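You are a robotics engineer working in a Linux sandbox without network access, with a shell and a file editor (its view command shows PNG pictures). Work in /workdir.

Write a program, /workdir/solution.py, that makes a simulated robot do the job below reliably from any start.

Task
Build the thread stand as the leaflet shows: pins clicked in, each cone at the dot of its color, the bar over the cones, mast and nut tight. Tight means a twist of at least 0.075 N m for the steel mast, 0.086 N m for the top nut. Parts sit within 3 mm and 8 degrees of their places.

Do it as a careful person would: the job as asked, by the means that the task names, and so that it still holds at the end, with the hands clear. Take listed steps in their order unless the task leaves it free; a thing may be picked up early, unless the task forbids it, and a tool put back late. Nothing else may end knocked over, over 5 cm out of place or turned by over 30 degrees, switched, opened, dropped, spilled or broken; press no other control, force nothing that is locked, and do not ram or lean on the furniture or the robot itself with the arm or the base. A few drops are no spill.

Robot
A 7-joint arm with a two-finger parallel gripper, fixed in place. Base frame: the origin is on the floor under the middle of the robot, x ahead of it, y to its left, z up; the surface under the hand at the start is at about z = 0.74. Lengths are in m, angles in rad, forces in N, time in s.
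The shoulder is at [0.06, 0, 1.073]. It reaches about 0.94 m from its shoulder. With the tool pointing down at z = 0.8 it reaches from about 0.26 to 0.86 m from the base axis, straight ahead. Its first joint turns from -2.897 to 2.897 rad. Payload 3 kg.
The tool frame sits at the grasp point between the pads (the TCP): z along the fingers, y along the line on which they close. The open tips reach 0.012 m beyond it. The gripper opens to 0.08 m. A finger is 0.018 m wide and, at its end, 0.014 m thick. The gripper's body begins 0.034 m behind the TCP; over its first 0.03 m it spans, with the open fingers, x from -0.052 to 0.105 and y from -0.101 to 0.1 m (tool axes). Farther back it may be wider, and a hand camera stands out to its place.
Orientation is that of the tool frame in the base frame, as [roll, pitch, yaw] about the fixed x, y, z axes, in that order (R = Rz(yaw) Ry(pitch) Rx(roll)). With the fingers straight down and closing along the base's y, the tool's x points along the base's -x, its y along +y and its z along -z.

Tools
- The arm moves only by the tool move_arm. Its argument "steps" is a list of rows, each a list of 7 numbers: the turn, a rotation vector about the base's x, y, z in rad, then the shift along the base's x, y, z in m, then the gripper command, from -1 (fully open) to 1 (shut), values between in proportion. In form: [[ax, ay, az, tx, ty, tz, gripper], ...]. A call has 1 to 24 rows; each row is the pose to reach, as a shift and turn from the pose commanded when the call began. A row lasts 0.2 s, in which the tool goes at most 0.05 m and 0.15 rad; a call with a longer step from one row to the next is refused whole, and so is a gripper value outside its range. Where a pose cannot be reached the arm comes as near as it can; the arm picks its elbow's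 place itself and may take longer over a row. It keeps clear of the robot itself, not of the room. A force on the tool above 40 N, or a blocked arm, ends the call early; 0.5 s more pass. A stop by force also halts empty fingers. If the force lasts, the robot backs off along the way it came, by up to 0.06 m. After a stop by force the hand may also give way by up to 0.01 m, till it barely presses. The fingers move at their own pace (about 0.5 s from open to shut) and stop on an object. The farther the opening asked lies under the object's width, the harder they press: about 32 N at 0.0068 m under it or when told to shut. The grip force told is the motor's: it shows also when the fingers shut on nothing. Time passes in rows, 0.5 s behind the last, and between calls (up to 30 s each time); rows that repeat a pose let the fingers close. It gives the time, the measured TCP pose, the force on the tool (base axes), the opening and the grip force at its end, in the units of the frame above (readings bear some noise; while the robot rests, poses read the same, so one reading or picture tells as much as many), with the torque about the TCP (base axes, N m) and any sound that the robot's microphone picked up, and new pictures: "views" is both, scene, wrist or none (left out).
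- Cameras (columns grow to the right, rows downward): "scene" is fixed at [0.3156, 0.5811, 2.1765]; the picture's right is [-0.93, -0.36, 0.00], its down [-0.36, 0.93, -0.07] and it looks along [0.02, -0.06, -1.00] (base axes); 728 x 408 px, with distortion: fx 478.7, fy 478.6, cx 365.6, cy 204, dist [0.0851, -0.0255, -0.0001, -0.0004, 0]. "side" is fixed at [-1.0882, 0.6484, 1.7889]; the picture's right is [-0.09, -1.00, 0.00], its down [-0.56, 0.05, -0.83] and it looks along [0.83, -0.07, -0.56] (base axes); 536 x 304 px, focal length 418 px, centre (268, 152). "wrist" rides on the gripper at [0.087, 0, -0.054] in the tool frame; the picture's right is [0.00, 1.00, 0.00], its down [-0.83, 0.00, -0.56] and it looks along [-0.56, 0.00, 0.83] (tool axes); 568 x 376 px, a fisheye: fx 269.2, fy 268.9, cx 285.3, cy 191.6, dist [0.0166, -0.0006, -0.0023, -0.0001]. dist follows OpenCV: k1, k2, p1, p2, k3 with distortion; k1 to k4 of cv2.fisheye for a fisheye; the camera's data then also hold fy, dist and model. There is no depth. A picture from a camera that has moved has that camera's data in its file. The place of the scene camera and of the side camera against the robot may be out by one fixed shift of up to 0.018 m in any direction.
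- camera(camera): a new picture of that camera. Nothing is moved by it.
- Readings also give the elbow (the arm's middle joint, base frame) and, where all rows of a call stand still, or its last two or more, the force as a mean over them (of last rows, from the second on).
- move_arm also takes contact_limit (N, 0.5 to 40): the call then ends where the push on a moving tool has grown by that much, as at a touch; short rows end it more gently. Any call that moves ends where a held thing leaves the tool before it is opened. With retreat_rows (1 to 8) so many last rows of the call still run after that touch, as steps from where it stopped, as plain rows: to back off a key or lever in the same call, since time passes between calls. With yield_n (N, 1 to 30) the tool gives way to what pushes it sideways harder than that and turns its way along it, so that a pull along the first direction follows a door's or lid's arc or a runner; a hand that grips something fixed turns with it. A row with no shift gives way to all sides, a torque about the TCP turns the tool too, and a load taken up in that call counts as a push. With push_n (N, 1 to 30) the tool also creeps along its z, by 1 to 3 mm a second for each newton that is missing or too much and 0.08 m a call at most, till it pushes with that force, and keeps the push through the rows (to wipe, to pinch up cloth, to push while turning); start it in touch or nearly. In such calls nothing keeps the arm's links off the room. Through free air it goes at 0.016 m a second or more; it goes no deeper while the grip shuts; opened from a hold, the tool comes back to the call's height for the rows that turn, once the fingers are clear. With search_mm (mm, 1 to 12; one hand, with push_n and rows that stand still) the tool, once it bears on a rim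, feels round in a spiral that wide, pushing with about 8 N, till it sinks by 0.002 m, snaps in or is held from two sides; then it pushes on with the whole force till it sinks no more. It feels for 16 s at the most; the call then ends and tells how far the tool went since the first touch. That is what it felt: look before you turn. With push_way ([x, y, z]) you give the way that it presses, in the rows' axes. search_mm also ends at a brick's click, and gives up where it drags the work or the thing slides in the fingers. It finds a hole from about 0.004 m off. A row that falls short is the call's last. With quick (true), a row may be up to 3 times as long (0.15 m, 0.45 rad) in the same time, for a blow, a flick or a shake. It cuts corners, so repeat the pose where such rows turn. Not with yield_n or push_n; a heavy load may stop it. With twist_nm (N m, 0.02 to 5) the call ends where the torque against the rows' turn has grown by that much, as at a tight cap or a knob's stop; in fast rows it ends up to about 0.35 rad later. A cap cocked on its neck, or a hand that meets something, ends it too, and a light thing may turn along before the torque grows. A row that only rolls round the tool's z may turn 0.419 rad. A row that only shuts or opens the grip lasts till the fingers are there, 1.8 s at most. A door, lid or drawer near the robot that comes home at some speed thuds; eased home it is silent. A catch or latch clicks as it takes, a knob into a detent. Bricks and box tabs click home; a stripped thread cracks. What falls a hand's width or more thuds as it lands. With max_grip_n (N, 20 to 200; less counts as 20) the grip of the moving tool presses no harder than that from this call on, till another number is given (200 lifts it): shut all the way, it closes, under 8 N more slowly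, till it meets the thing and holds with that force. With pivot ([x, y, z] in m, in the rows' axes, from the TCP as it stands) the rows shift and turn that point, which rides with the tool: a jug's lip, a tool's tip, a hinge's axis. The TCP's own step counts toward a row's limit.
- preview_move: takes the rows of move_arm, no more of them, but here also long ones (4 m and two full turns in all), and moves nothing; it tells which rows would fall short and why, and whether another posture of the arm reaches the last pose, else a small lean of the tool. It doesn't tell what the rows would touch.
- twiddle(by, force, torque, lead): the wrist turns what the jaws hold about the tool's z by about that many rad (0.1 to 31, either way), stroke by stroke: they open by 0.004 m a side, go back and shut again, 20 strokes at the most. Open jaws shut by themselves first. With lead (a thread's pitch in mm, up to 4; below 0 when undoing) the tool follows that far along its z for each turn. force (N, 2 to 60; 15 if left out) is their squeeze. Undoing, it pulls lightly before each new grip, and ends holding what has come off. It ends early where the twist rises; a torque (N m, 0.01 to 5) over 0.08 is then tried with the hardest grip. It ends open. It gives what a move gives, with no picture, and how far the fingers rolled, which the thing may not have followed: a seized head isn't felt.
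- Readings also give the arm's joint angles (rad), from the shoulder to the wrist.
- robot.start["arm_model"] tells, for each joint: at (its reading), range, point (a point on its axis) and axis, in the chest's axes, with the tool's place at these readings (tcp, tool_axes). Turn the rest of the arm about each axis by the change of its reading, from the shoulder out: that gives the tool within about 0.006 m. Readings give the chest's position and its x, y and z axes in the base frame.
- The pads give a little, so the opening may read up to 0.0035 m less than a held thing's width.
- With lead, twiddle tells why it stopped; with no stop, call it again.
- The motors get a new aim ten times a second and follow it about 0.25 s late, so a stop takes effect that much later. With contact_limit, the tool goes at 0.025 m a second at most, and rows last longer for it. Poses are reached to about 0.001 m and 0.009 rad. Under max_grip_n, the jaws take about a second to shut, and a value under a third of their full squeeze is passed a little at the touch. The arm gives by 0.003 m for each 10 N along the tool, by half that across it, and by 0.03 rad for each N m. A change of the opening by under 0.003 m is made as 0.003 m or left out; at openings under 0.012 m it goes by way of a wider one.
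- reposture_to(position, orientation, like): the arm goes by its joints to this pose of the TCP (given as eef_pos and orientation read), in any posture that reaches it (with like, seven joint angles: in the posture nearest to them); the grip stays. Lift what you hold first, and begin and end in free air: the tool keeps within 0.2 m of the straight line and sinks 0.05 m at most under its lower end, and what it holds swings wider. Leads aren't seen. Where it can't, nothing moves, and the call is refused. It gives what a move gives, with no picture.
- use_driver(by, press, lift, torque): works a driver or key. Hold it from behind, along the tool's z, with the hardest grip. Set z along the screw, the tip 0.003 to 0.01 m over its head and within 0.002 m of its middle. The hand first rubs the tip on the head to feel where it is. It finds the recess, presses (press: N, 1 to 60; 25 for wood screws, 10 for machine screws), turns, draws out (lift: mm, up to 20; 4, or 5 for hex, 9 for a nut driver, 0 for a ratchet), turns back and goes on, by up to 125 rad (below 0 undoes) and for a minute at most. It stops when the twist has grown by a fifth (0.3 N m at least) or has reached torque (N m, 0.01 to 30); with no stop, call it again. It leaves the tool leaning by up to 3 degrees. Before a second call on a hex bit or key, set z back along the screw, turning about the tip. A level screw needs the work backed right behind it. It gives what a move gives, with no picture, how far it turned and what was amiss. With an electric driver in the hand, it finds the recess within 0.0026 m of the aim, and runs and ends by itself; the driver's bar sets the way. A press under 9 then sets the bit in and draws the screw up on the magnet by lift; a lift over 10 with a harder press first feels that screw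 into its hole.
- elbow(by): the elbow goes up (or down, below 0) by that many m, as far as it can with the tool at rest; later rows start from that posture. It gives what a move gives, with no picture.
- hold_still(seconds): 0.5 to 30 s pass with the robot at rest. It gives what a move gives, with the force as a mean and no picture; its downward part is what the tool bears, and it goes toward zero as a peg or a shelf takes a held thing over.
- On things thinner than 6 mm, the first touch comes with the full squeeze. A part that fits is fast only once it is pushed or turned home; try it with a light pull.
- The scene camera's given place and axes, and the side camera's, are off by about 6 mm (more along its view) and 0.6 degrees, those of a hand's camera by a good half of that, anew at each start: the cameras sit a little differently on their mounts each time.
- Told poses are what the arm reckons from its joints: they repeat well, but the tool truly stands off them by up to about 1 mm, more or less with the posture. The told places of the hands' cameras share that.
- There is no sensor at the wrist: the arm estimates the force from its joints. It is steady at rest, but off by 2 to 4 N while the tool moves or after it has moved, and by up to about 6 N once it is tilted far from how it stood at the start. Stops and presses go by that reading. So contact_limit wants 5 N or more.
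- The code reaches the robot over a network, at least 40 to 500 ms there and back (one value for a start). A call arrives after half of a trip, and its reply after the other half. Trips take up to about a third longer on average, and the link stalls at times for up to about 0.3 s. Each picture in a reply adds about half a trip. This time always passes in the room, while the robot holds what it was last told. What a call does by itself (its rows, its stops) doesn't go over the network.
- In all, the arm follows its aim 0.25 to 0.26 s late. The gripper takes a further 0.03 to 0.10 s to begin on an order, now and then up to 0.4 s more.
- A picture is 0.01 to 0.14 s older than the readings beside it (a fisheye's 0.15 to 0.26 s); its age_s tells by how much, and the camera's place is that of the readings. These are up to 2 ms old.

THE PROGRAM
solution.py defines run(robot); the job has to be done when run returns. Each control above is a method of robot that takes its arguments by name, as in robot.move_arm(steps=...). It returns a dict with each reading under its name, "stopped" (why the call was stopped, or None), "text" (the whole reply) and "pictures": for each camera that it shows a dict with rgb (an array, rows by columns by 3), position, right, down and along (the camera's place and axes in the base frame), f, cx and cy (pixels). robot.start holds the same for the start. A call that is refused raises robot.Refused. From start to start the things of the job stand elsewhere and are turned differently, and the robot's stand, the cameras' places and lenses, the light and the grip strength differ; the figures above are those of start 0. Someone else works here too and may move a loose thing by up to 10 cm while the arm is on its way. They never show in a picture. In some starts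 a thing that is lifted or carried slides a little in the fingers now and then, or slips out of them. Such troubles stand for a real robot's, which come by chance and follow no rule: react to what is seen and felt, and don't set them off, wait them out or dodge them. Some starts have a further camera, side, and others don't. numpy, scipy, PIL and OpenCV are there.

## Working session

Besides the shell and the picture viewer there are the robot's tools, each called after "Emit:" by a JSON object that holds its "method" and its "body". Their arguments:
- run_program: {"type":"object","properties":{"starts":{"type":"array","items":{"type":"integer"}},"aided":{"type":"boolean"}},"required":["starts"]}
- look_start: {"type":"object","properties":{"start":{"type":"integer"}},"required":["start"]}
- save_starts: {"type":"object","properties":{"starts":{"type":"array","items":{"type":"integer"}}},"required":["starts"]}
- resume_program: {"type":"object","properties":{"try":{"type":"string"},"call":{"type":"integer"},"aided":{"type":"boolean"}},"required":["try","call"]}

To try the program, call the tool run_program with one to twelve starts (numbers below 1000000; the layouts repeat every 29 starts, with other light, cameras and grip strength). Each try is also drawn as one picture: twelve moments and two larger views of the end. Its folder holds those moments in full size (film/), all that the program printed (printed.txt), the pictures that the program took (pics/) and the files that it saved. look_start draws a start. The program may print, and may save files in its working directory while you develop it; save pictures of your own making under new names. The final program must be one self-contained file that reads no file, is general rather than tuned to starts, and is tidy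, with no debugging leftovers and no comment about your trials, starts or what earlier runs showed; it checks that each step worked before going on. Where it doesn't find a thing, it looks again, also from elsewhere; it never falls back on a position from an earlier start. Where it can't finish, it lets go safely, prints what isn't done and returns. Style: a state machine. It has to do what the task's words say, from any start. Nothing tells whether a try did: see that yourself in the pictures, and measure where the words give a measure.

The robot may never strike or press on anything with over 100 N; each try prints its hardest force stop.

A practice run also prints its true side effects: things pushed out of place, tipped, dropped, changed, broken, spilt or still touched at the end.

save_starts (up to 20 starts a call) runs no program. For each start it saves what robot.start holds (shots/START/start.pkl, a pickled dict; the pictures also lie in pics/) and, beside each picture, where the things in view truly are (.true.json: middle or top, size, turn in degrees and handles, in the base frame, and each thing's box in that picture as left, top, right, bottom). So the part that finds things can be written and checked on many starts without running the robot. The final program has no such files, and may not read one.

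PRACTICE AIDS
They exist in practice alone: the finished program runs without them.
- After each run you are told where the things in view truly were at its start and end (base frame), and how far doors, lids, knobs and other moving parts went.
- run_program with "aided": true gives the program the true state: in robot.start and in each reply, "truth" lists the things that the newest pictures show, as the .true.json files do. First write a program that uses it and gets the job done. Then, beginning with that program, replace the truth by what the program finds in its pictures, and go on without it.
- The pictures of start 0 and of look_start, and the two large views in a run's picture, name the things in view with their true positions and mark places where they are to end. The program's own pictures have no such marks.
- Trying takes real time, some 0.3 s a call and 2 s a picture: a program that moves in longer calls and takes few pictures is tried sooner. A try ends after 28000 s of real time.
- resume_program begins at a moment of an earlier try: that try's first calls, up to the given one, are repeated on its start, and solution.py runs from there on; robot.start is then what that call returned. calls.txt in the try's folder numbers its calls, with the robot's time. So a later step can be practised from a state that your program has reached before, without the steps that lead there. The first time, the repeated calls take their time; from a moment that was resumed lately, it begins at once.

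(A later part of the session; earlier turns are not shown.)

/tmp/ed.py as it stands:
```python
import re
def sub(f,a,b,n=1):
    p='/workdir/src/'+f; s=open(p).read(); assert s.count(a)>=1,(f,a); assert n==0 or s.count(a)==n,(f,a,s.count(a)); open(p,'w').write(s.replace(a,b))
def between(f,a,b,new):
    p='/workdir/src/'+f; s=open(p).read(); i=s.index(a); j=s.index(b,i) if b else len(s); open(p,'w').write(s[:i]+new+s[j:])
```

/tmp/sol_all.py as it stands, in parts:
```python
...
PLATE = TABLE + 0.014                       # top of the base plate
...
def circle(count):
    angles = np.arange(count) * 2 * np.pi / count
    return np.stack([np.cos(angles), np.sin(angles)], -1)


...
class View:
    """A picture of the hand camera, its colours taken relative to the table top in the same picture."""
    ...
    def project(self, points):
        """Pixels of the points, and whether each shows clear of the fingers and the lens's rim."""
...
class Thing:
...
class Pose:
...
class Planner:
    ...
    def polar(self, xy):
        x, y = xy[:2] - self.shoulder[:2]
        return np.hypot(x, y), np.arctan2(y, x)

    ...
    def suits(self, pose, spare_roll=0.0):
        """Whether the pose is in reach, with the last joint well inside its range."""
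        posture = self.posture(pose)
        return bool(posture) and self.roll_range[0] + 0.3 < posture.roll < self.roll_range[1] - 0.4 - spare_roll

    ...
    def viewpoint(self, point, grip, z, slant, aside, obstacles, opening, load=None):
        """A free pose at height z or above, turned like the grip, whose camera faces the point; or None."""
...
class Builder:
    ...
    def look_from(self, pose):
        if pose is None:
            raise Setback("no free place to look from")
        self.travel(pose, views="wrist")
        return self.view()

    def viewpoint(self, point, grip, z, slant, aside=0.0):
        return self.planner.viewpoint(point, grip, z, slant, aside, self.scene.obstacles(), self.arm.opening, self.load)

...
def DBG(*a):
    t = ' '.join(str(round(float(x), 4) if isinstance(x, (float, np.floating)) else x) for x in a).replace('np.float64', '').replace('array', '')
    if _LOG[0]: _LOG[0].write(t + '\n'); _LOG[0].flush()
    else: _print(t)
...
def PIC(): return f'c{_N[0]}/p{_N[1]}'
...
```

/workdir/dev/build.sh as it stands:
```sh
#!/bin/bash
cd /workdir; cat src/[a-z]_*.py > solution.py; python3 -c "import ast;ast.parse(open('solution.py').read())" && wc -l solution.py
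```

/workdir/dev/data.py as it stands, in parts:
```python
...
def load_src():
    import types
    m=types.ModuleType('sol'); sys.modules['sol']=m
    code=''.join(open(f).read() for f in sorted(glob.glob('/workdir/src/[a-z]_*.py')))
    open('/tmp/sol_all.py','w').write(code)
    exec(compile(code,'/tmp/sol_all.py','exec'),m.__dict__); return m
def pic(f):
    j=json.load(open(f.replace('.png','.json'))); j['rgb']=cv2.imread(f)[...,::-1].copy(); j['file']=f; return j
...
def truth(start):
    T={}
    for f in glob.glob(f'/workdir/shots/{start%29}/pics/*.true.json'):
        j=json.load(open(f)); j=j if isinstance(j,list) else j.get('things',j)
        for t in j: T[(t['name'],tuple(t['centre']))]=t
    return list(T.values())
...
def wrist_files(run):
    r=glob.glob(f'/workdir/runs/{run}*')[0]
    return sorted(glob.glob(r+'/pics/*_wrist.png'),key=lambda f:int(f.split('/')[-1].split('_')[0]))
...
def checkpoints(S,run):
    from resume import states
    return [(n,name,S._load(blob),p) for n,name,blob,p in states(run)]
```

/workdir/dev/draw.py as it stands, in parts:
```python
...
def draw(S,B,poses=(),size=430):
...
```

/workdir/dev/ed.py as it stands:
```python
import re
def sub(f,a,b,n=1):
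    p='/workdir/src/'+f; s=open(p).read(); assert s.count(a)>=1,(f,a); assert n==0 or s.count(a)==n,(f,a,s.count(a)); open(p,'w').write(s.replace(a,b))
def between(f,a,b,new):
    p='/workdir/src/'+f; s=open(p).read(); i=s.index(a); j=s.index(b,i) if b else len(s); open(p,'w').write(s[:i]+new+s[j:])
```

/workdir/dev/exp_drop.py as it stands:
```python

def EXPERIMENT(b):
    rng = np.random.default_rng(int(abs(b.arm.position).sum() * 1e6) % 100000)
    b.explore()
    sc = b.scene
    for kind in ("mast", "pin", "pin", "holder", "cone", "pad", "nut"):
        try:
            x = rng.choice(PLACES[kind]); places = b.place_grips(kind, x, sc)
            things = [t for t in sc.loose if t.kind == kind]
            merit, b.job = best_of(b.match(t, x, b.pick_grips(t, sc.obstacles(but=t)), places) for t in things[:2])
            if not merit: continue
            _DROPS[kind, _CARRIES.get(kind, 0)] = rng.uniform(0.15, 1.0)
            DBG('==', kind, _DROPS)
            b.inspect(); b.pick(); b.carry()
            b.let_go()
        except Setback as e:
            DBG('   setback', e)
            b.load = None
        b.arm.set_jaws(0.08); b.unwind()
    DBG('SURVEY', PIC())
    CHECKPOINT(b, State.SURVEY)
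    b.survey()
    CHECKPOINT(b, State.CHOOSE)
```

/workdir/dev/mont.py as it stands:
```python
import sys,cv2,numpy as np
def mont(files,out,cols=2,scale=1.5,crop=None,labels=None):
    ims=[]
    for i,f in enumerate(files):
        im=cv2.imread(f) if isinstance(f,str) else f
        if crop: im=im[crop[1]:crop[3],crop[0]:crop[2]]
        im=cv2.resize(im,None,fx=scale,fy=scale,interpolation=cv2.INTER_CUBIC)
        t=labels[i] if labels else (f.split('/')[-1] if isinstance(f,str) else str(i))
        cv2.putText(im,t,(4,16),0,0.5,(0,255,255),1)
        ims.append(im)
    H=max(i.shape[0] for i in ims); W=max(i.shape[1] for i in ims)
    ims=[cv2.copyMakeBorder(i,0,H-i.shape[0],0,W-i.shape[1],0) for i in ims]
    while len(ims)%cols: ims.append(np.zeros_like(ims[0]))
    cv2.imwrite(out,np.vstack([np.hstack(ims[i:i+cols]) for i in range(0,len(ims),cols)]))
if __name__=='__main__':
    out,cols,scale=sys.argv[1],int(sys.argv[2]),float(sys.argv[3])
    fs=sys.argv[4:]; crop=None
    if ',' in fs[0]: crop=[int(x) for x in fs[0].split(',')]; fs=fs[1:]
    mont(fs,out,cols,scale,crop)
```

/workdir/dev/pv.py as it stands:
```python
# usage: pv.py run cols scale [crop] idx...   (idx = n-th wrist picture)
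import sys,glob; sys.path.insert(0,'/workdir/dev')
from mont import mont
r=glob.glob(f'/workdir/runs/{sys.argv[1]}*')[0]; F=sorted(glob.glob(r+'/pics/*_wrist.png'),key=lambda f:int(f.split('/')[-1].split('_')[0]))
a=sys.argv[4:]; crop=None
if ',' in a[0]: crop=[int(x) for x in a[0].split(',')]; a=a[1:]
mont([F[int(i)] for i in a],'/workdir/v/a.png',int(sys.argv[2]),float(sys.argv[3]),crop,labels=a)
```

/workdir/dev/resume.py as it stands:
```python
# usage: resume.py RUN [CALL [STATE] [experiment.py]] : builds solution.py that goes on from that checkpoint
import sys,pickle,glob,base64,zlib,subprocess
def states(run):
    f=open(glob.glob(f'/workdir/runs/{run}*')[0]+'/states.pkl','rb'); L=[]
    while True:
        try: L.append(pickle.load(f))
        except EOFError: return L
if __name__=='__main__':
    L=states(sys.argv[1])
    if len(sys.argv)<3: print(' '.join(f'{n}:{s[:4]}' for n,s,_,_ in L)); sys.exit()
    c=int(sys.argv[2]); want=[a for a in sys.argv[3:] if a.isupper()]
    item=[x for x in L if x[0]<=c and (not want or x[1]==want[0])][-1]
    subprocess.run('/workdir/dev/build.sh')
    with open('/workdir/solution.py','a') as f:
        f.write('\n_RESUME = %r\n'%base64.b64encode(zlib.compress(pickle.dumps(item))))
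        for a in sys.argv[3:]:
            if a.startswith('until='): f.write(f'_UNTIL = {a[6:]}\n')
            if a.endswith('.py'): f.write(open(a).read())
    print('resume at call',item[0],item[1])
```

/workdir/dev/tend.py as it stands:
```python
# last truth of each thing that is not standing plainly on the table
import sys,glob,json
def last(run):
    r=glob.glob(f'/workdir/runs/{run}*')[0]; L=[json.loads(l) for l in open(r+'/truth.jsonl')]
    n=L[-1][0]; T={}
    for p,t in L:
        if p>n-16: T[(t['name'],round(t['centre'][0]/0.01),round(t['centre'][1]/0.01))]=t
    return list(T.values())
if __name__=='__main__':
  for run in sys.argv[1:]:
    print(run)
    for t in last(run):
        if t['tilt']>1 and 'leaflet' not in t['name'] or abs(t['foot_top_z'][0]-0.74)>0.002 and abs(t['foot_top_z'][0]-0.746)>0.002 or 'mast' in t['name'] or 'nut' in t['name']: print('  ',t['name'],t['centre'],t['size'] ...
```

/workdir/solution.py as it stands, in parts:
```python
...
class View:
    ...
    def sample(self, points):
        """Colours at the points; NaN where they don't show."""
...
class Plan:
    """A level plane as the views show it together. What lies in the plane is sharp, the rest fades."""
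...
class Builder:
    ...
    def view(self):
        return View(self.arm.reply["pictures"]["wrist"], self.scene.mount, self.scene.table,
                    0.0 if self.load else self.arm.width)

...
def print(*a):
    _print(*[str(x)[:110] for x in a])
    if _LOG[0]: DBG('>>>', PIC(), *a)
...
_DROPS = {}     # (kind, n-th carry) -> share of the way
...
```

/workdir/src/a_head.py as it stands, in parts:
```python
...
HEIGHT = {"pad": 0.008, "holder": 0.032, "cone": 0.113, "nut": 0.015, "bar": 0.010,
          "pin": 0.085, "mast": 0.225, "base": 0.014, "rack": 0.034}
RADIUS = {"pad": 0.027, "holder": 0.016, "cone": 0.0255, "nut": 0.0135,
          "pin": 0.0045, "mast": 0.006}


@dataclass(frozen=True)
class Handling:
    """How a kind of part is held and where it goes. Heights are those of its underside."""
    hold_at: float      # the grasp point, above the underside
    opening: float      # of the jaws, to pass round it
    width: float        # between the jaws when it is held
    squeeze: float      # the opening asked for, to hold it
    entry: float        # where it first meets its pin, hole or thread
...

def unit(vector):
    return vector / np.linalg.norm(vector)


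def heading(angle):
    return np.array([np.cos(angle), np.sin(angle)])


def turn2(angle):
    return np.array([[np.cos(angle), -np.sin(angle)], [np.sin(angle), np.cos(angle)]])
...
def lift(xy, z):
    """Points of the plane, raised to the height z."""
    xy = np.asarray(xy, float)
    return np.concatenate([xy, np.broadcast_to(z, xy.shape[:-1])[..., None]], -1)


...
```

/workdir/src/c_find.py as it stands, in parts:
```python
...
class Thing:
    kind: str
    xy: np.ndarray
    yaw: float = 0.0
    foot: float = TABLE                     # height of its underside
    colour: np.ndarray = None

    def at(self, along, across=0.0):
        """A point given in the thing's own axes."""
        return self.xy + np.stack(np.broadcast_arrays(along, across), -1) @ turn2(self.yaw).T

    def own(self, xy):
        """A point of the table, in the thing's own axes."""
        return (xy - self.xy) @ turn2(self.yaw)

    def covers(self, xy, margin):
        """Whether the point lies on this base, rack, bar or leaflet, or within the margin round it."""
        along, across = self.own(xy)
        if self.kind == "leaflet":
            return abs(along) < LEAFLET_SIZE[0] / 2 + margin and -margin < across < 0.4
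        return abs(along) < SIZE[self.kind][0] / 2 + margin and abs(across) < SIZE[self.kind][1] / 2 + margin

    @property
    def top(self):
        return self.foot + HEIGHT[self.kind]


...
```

View /workdir/v/a.png

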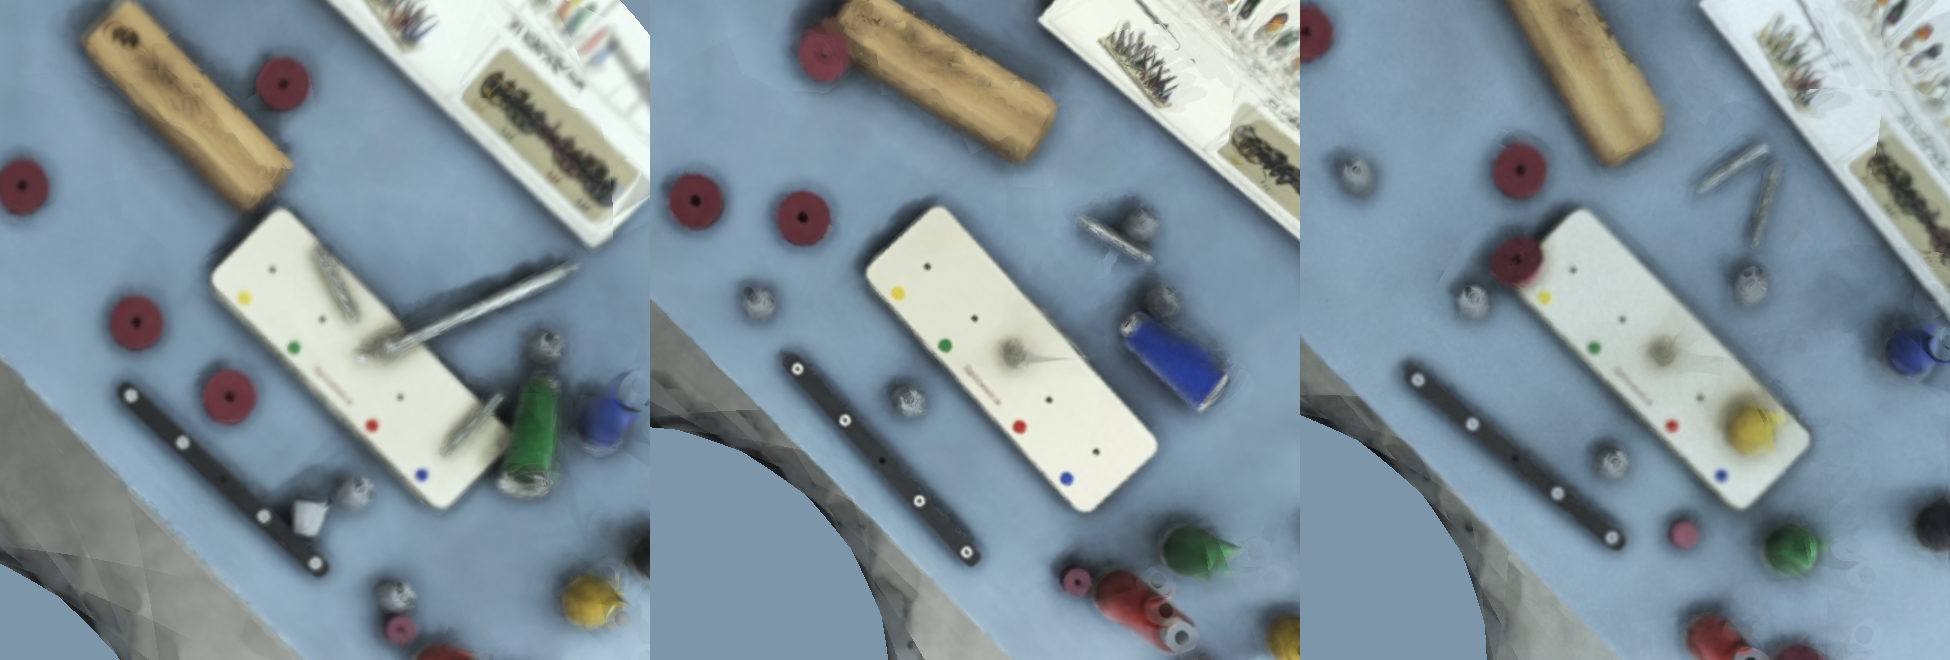

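```bash
cd /workdir && cat > dev/crops.py <<'E'
import sys; sys.path.insert(0,'/workdir/dev')
from data import *
def survey_views(S,run):
    C=checkpoints(S,run); sc=C[-1][2].scene; a,b=C[-2][3]+1,C[-1][3]+1
    return sc,[S.View(pic(f),sc.mount,sc.table) for f in wrist_files(run)[a:b]]
def crops(S,V,p,n=5,half=45,scale=3,draw=None):
    p=np.array(p,float); out=[]
    W=[v for v in V if v.project(p[None])[1][0]]
    W=sorted(W,key=lambda v:np.linalg.norm(v.position-p))[:n]
    for v in W:
        u=v.project(p[None])[0][0].round().astype(int)
        im=np.pad(v.picture['rgb'][...,::-1],((half,half),(half,half),(0,0)))[u[1]:u[1]+2*half,u[0]:u[0]+2*half]
        im=cv2.resize(im,None,fx=scale,fy=scale,interpolation=cv2.INTER_CUBIC)
        if draw is not None:
            for q in (v.project(draw(v).reshape(-1,3))[0]-u+half+0.5)*scale-0.5: cv2.circle(im,tuple(np.round(q).astype(int).tolist()),1,(0,0,255),-1)
        out.append(im)
    out+=[np.zeros((2*half*scale,2*half*scale,3),np.uint8)]*(n-len(out))
    return np.hstack(out)
E
python3 - <<'E'
import sys; sys.path.insert(0,'dev')
from crops import *
S=load_src()
sc,V=survey_views(S,'032_start10'); rows=[crops(S,V,p,6) for p in ([0.498,0.525,0.759],[0.632,0.385,0.758],[0.47,0.294,0.753])]
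sc,V=survey_views(S,'032_start14'); rows+=[crops(S,V,p,6) for p in ([0.498,0.364,0.745],[0.554,0.458,0.745])]
cv2.imwrite('v/a.png',np.vstack(rows))
E
```

```text
(no output)
```

View /workdir/v/a.png

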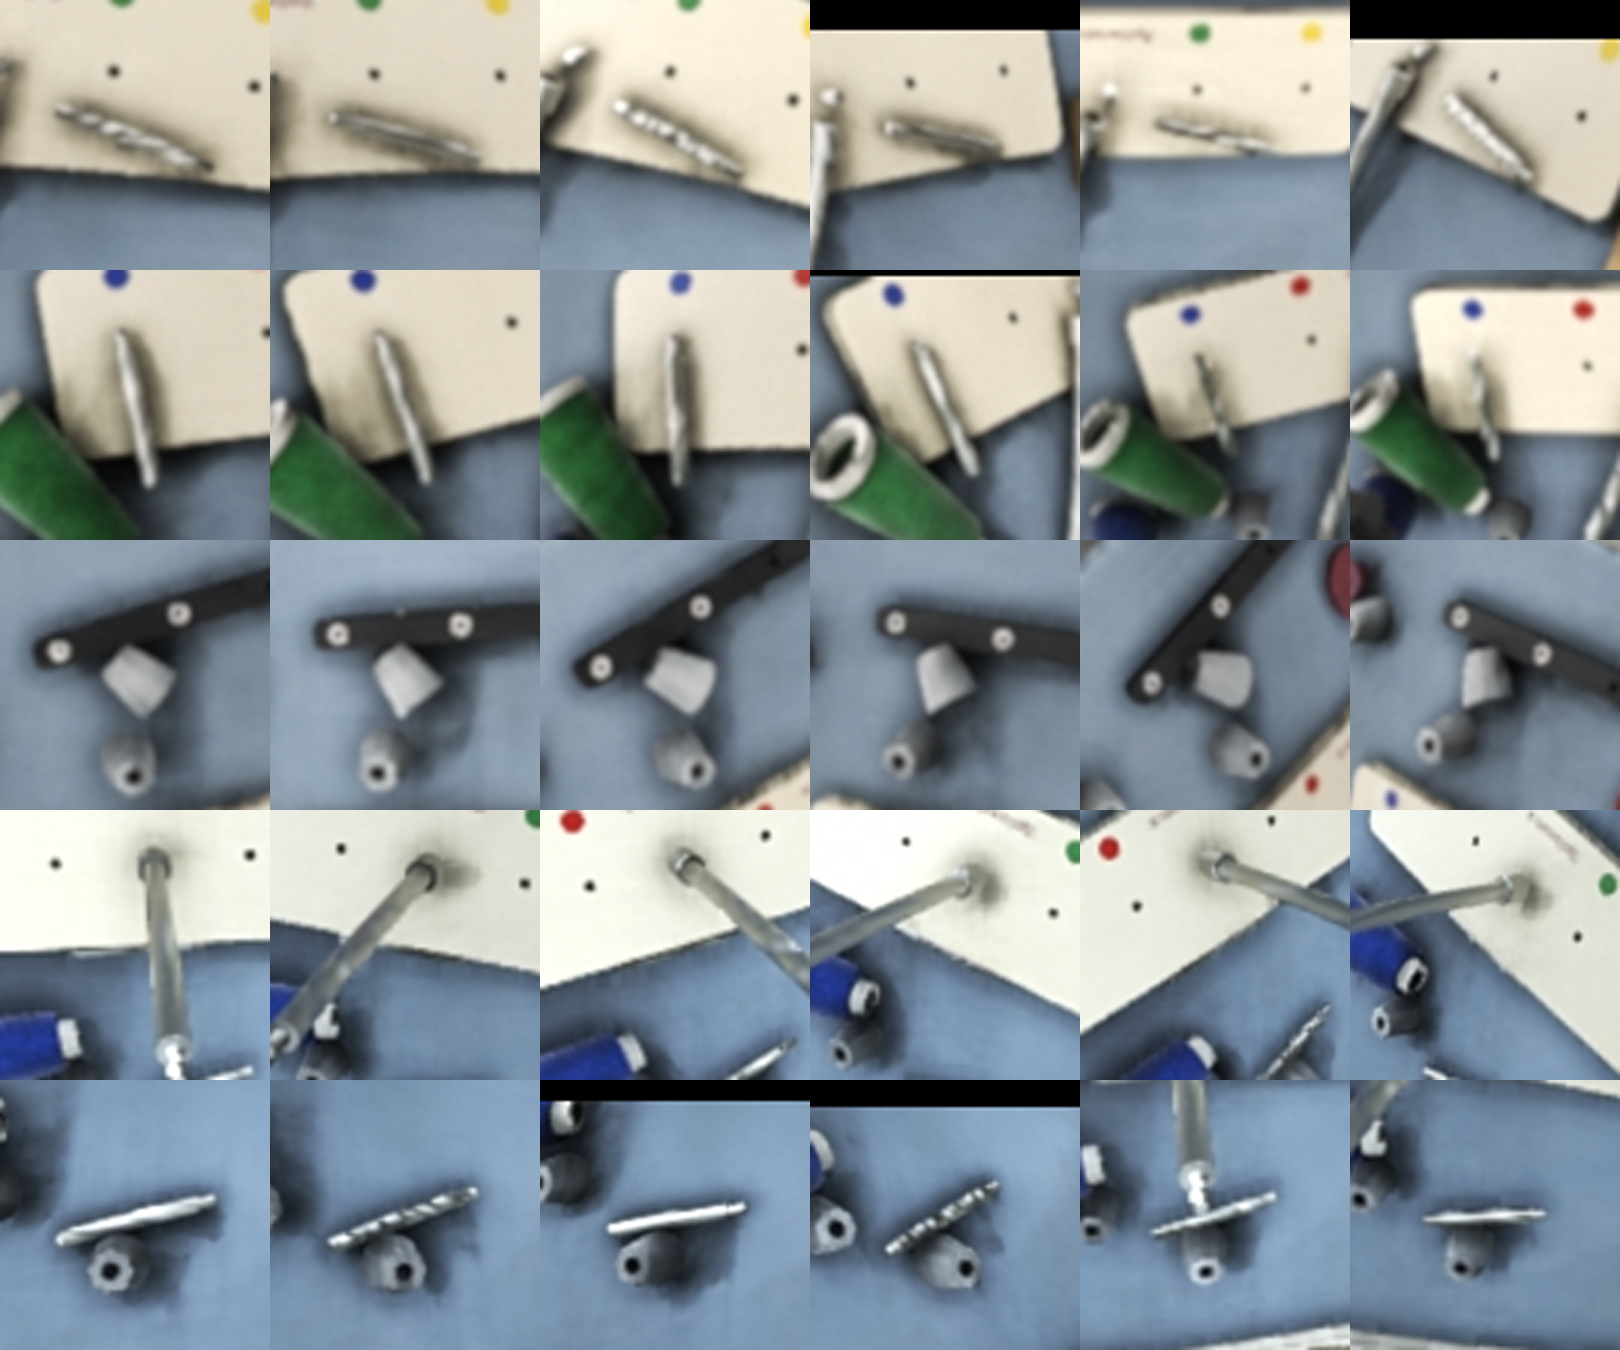

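```bash
cd /workdir && cat > dev/exp_close.py <<'E'

def EXPERIMENT(b):
    P = {0.523: [[0.498,0.525,0.759],[0.632,0.385,0.758],[0.47,0.294,0.753],[0.63,0.50,0.755],[0.694,0.377,0.762]],
         0.448: [[0.498,0.364,0.745],[0.554,0.458,0.745],[0.606,0.335,0.762],[0.259,0.637,0.763]],
         0.505: [[0.577,0.51,0.745],[0.612,0.473,0.745],[0.361,0.413,0.756]]}
    key = min(P, key=lambda k: abs(k - b.scene.base.xy[0]))
    if key != 0.523: b.scene.fitted.append(("mast", 0.0))
    if key == 0.505: b.scene.loose.append(Thing("cone", np.array([0.591, 0.243]), foot=PLATE))
    b.arm.opening = 0.08
    for p in P[key]:
        p = np.array(p); az = b.planner.polar(p)[1]
        for turn in (-1.2, 0, 1.3, 2.6):
            pose = b.viewpoint(p, Pose(p, az + turn), p[2] + 0.065, 0.3)
            if pose and b.planner.suits(pose):
                try: b.look_from(pose); DBG('close', p, turn, PIC(), pose.position[2])
                except Setback as e: DBG(e)
E
python3 dev/resume.py 032_start10 171 dev/exp_close.py
```

```text
2083 solution.py
resume at call 171 CHOOSE
```

Emit:
{"method": "resume_program", "body": {"try": "032_start10", "call": 171}}

```text
start 10: the program ran to its end; ended at 571 s after 42 calls; force stops 0; side effects: none; picture: runs/033_start10/film.png
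truly, at the start (base frame, m): thread stand base middle [0.523, 0.452, 0.754], turned -45.0 degrees; felt pad middle [0.25, 0.461, 0.744], turned 140.0 degrees; cone holder middle [0.281, 0.609, 0.756], turned -51.0 degrees; yellow thread cone middle [0.751, 0.21, 0.796], turned -22.0 degrees; felt pad middle [0.393, 0.417, 0.744], turned -148.0 degrees; cone holder middle [0.709, 0.464, 0.756], turned 0.0 degrees; green thread cone middle [0.655, 0.274, 0.796], turned -101.0 degrees; felt pad middle [0.185, 0.628, 0.744], turned 57.0 degrees; cone holder middle [0.517, 0.318, 0.756], turned -137.0 degrees; red thread cone middle [0.602, 0.143, 0.796], turned -16.0 degrees; felt pad middle [0.448, 0.729, 0.744], turned 121.0 degrees; cone holder middle [0.556, 0.214, 0.756], turned 1.0 degrees; blue thread cone middle [0.759, 0.386, 0.796], turned -158.0 degrees; thread guide bar middle [0.386, 0.333, 0.745], turned -42.0 degrees; spool pin middle [0.412, 0.639, 0.788], turned -45.0 degrees; spool pin middle [0.382, 0.669, 0.788], turned -45.0 degrees
truly, at the end (base frame, m): thread stand base middle [0.523, 0.452, 0.754], turned -45.0 degrees; felt pad middle [0.299, 0.492, 0.744], turned 133.0 degrees; cone holder middle [0.47, 0.294, 0.753], turned -8.0 degrees; yellow thread cone middle [0.751, 0.21, 0.796], turned -22.0 degrees; felt pad middle [0.393, 0.417, 0.744], turned -148.0 degrees; cone holder middle [0.709, 0.464, 0.756], turned 0.0 degrees; green thread cone middle [0.694, 0.377, 0.762], turned 149.0 degrees; felt pad middle [0.185, 0.628, 0.744], turned 57.0 degrees; cone holder middle [0.517, 0.318, 0.756], turned -137.0 degrees; red thread cone middle [0.602, 0.143, 0.796], turned -16.0 degrees; felt pad middle [0.448, 0.729, 0.744], turned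 121.0 degrees; cone holder middle [0.557, 0.216, 0.756], turned 2.0 degrees; blue thread cone middle [0.764, 0.388, 0.796], turned -160.0 degrees; thread guide bar middle [0.386, 0.333, 0.745], turned -42.0 degrees; spool pin middle [0.498, 0.525, 0.759], turned 29.0 degrees; spool pin middle [0.632, 0.385, 0.758], turned -42.0 degrees
```

```bash
cd /workdir && grep close runs/033_start10/debug.txt | cut -c1-80; ls runs/033_start10/pics | head -3; python3 dev/pv.py 033_start10 4 1.0 84,20,484,260 1 2 3 4 5 6 7 8 9 10 13 14 ; python3 dev/resume.py 032_start14 156 dev/exp_close.py
```

```text
close [0.5  0.53 0.76] -1.2 c173/p1 0.824
close [0.5  0.53 0.76] 0 c175/p2 0.824
close [0.5  0.53 0.76] 1.3 c177/p3 0.824
close [0.5  0.53 0.76] 2.6 c179/p4 0.824
close [0.63 0.39 0.76] -1.2 c182/p5 0.823
close [0.63 0.39 0.76] 0 c184/p6 0.823
close [0.63 0.39 0.76] 1.3 c186/p7 0.823
close [0.63 0.39 0.76] 2.6 c188/p8 0.823
close [0.47 0.29 0.75] -1.2 c191/p9 0.818
close [0.47 0.29 0.75] 0 c193/p10 0.818
close [0.47 0.29 0.75] 1.3 c195/p11 0.818
close [0.47 0.29 0.75] 2.6 c197/p12 0.818
close [0.63 0.5  0.76] -1.2 c200/p13 0.82
close [0.63 0.5  0.76] 0 c202/p14 0.82
close [0.63 0.5  0.76] 1.3 c204/p15 0.82
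close [0.63 0.5  0.76] 2.6 c206/p16 0.82
close [0.69 0.38 0.76] -1.2 c209/p17 0.887
close [0.69 0.38 0.76] 0 c210/p18 0.887
close [0.69 0.38 0.76] 1.3 c211/p19 0.827
close [0.69 0.38 0.76] 2.6 c213/p20 0.847
209_wrist.json
209_wrist.png
212_wrist.json
2083 solution.py
resume at call 156 CHOOSE
```

View /workdir/v/a.png

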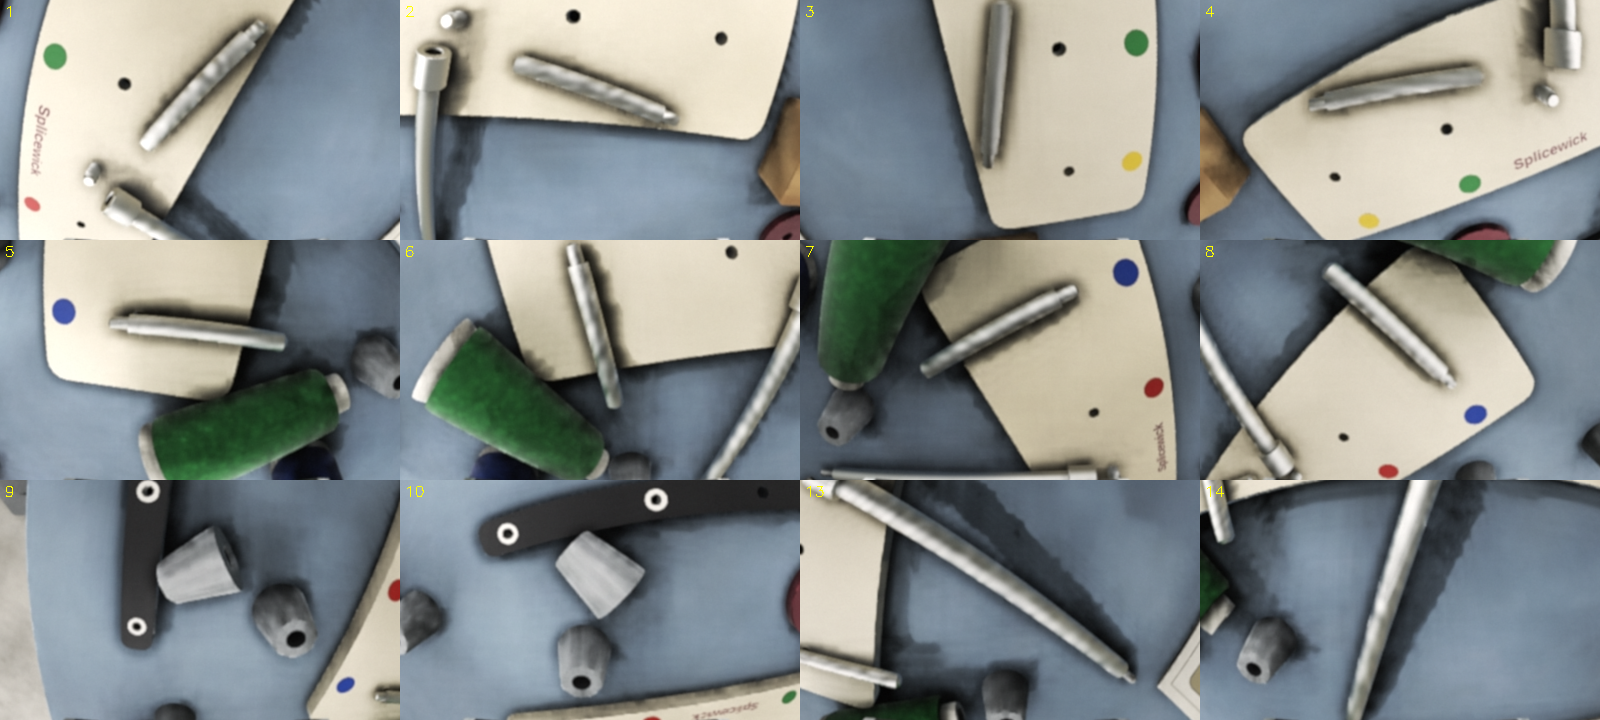

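Emit:
{"method": "resume_program", "body": {"try": "032_start14", "call": 156}}

```text
start 14: the program ran to its end; ended at 567 s after 34 calls; force stops 0; side effects: none; picture: runs/034_start14/film.png
truly, at the start (base frame, m): thread stand base middle [0.448, 0.335, 0.754], turned -48.0 degrees; felt pad middle [0.132, 0.495, 0.744], turned -124.0 degrees; cone holder middle [0.569, 0.453, 0.756], turned -82.0 degrees; yellow thread cone middle [0.731, 0.053, 0.796], turned -127.0 degrees; felt pad middle [0.24, 0.478, 0.744], turned -95.0 degrees; cone holder middle [0.346, 0.293, 0.756], turned -93.0 degrees; green thread cone middle [0.627, 0.143, 0.796], turned -70.0 degrees; felt pad middle [0.415, 0.75, 0.744], turned 92.0 degrees; cone holder middle [0.196, 0.391, 0.756], turned -111.0 degrees; red thread cone middle [0.557, 0.098, 0.796], turned 34.0 degrees; felt pad middle [0.181, 0.724, 0.744], turned 138.0 degrees; cone holder middle [0.599, 0.393, 0.756], turned 137.0 degrees; blue thread cone middle [0.692, 0.26, 0.796], turned -16.0 degrees; thread guide bar middle [0.319, 0.233, 0.745], turned -47.0 degrees; spool pin middle [0.454, 0.571, 0.788], turned -31.0 degrees; spool pin middle [0.418, 0.593, 0.788], turned -31.0 degrees
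truly, at the end (base frame, m): thread stand base middle [0.448, 0.335, 0.754], turned -48.0 degrees; felt pad middle [0.132, 0.495, 0.744], turned -124.0 degrees; cone holder middle [0.578, 0.469, 0.756], turned -68.0 degrees; yellow thread cone middle [0.731, 0.053, 0.796], turned -127.0 degrees; felt pad middle [0.24, 0.478, 0.744], turned -95.0 degrees; cone holder middle [0.346, 0.293, 0.756], turned -93.0 degrees; green thread cone middle [0.627, 0.143, 0.796], turned -70.0 degrees; felt pad middle [0.415, 0.75, 0.744], turned 92.0 degrees; cone holder middle [0.196, 0.391, 0.756], turned -111.0 degrees; red thread cone middle [0.558, 0.098, 0.796], turned 34.0 degrees; felt pad middle [0.259, 0.637, 0.763], turned 137.0 degrees; cone holder middle [0.599, 0.393, 0.756], turned 137.0 degrees; blue thread cone middle [0.606, 0.335, 0.762], turned 58.0 degrees; thread guide bar middle [0.319, 0.233, 0.745], turned -47.0 degrees; spool pin middle [0.554, 0.458, 0.745], turned -120.0 degrees; spool pin middle [0.498, 0.364, 0.745], turned -138.0 degrees
```

```bash
cd /workdir
python3 - <<'E'
import sys; sys.path.insert(0,'dev')
from ed import *
sub('a_head.py','''          "pin": 0.0045, "mast": 0.006}
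''','''          "pin": 0.0045, "mast": 0.006}
PROFILE = {     # heights over the underside, and the radii there
    "pin": ((0.0, 0.0099, 0.0101, 0.085), (0.0035, 0.0035, 0.0045, 0.0045)),
    "mast": ((0.0, 0.0199, 0.0201, 0.2049, 0.2051, 0.225), (0.008, 0.008, 0.006, 0.006, 0.003, 0.003)),
    "cone": ((0.0, 0.1029, 0.1031, 0.113), (0.0255, 0.0185, 0.011, 0.011)),
    "holder": ((0.0, 0.032), (0.016, 0.011)),
    "pad": ((0.0, 0.008), (0.027, 0.027)),
    "nut": ((0.0, 0.015), (0.0135, 0.0135)),
}
''')
sub('a_head.py','''def unit(vector):
    return vector / np.linalg.norm(vector)
''','''def unit(vector):
    return vector / np.linalg.norm(vector, axis=-1, keepdims=True)
''')
sub('a_head.py','''    return np.array([np.cos(angle), np.sin(angle)])


def turn2''','''    return np.stack([np.cos(angle), np.sin(angle)], -1)


def turn2''')
sub('c_find.py','''    colour: np.ndarray = None

''','''    colour: np.ndarray = None
    lean: float = 0.0                       # of its axis, from the upright toward its yaw
    fallen: bool = False

    @property
    def axis(self):
        return lift(np.sin(self.lean) * heading(self.yaw), np.cos(self.lean))

    def on_axis(self, height):
        return lift(self.xy, self.foot) + np.multiply.outer(height, self.axis)

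''')
E
cat > src/d_seek.py <<'E'

# ---------------------------------------------------------------- parts that have fallen

def outline_evidence(view, kind, centres, axes, blur):
    """How well the view shows a round part's outline in each of the poses, from 0 to 1; NaN if out of sight."""
    length = HEIGHT[kind]
    heights = np.linspace(0.002, length - 0.002, 5 + int(min(length, 0.11) / 0.012))
    radii = np.interp(heights, *PROFILE[kind])
    across = unit(np.cross(axes, centres - view.position))
    third = np.cross(across, axes)
    points = [centres + (height - length / 2) * axes + side * radius * across
              for side in (-1, 1) for height, radius in zip(heights, radii)]
    normals = [side * across for side in (-1, 1) for _ in heights]
    for end, radius in ((-1, PROFILE[kind][1][0]), (1, PROFILE[kind][1][-1])):
        hub = centres + end * length / 2 * axes
        ray = unit(hub - view.position)
        along = (axes * ray).sum(-1, keepdims=True)
        for angle in (0.5, 1.05, np.pi / 2, np.pi - 1.05, np.pi - 0.5):
            points.append(hub + radius * (np.cos(angle) * across - end * np.sign(along) * np.sin(angle) * third))
            normals.append(unit(np.abs(along) * np.cos(angle) * across + end * np.sin(angle) * unit(axes - along * ray)))
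    points, normals = np.array(points), np.array(normals)
    reach = np.maximum(blur, 0.005 * np.linalg.norm(points - view.position, axis=-1, keepdims=True))
    inner, outer, beyond = view.sample(points + np.multiply.outer([-1, 1, 3], reach * normals)) * [1.0, 2.0, 1.0]
    edge = np.tanh(np.linalg.norm(inner - outer, axis=-1) / 0.4) - 0.6 * np.tanh(np.linalg.norm(outer - beyond, axis=-1) / 0.4)
    shown = np.isfinite(edge)
    return np.where(shown.mean(0) > 0.6, np.nansum(edge, 0) / np.maximum(shown.sum(0), 0.8 * len(edge)), np.nan)


def pose_evidence(views, kind, centres, axes, blur):
    """The mean evidence in the better half of the views that have the part in sight, three at least."""
    evidence = np.array([outline_evidence(view, kind, centres, axes, blur) for view in views])
    count = np.maximum((np.isfinite(evidence).sum(0) + 1) // 2, 3)
    best_first = -np.sort(-np.nan_to_num(evidence), 0)
    return (best_first * (np.arange(len(views))[:, None] < count)).sum(0) / count


def underside(kind, rise):
    """How far a part reaches below its middle, when its axis has this upward share."""
    heights, radii = np.array(PROFILE[kind])
    return (np.multiply.outer(rise, HEIGHT[kind] / 2 - heights)
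            + np.multiply.outer(np.sqrt(np.maximum(1 - rise ** 2, 0)), radii)).max(-1)
E
cat > dev/seek1.py <<'E'
import sys,time; sys.path.insert(0,'/workdir/dev')
from crops import *
S=load_src()
def strange(S,sc,V):
    P=S.Plan(V,0.752); 
    return P
for run in ('032_start10','032_start14','032_start15'):
    sc,V=survey_views(S,run); print(run,[(t.kind,t.xy.round(3).tolist()) for t in sc.loose]); print(sc.white)
    P=S.Plan(V,0.752)
    c=P.colours
    m=(np.abs(c[...,1:]).max(-1)>0.09)&P.seen
    w=np.abs(c-sc.white); m2=(w[...,0]>0.25)|(w[...,1:].max(-1)>0.08)
    im=np.dstack([m*120+(m&m2)*135]*3).astype(np.uint8)
    pts=((sc.outline[:,0]-P.corner)/P.cell).astype(np.int32); cv2.polylines(im,[pts],True,(0,0,255))
    ims=globals().setdefault('ims',[]); x0,y0=pts.min(0)-5; ims.append(np.pad(im[max(y0,0):,max(x0,0):],((0,600),(0,600),(0,0)))[:560,:560][::-1])
cv2.imwrite('v/a.png',np.hstack(ims))
E
python3 dev/seek1.py
```

```text
032_start10 [('bar', [0.386, 0.334]), ('pin', [0.323, 0.728]), ('pin', [0.353, 0.698]), ('cone', [0.68, 0.113]), ('cone', [0.752, 0.211]), ('cone', [0.603, 0.143]), ('cone', [0.821, 0.255]), ('cone', [0.765, 0.388]), ('pad', [0.186, 0.628]), ('pad', [0.3, 0.491]), ('pad', [0.394, 0.417]), ('pad', [0.448, 0.73]), ('holder', [0.709, 0.465]), ('holder', [0.517, 0.318]), ('holder', [0.557, 0.216]), ('nut', [0.564, 0.182])]
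[0.45 0.34 0.15]
032_start14 [('bar', [0.32, 0.234]), ('pin', [0.347, 0.636]), ('pin', [0.383, 0.614]), ('cone', [0.558, 0.098]), ('cone', [0.731, 0.053]), ('cone', [0.785, 0.148]), ('cone', [0.627, 0.143]), ('cone', [0.644, 0.007]), ('pad', [0.24, 0.478]), ('pad', [0.416, 0.749]), ('pad', [0.132, 0.495]), ('holder', [0.599, 0.393]), ('holder', [0.578, 0.469]), ('holder', [0.196, 0.39]), ('holder', [0.347, 0.293]), ('nut', [0.515, 0.112])]
[0.46 0.38 0.17]
032_start15 [('bar', [0.36, 0.218]), ('pin', [0.402, 0.656]), ('pin', [0.422, 0.62]), ('cone', [0.556, 0.036]), ('cone', [0.635, 0.126]), ('cone', [0.644, 0.007]), ('cone', [0.785, 0.149]), ('cone', [0.755, 0.324]), ('pad', [0.15, 0.646]), ('pad', [0.366, 0.508]), ('pad', [0.313, 0.768]), ('holder', [0.596, 0.39]), ('holder', [0.317, 0.374]), ('holder', [0.456, 0.213]), ('holder', [0.202, 0.499]), ('nut', [0.529, 0.142])]
[0.41 0.25 0.12]
```

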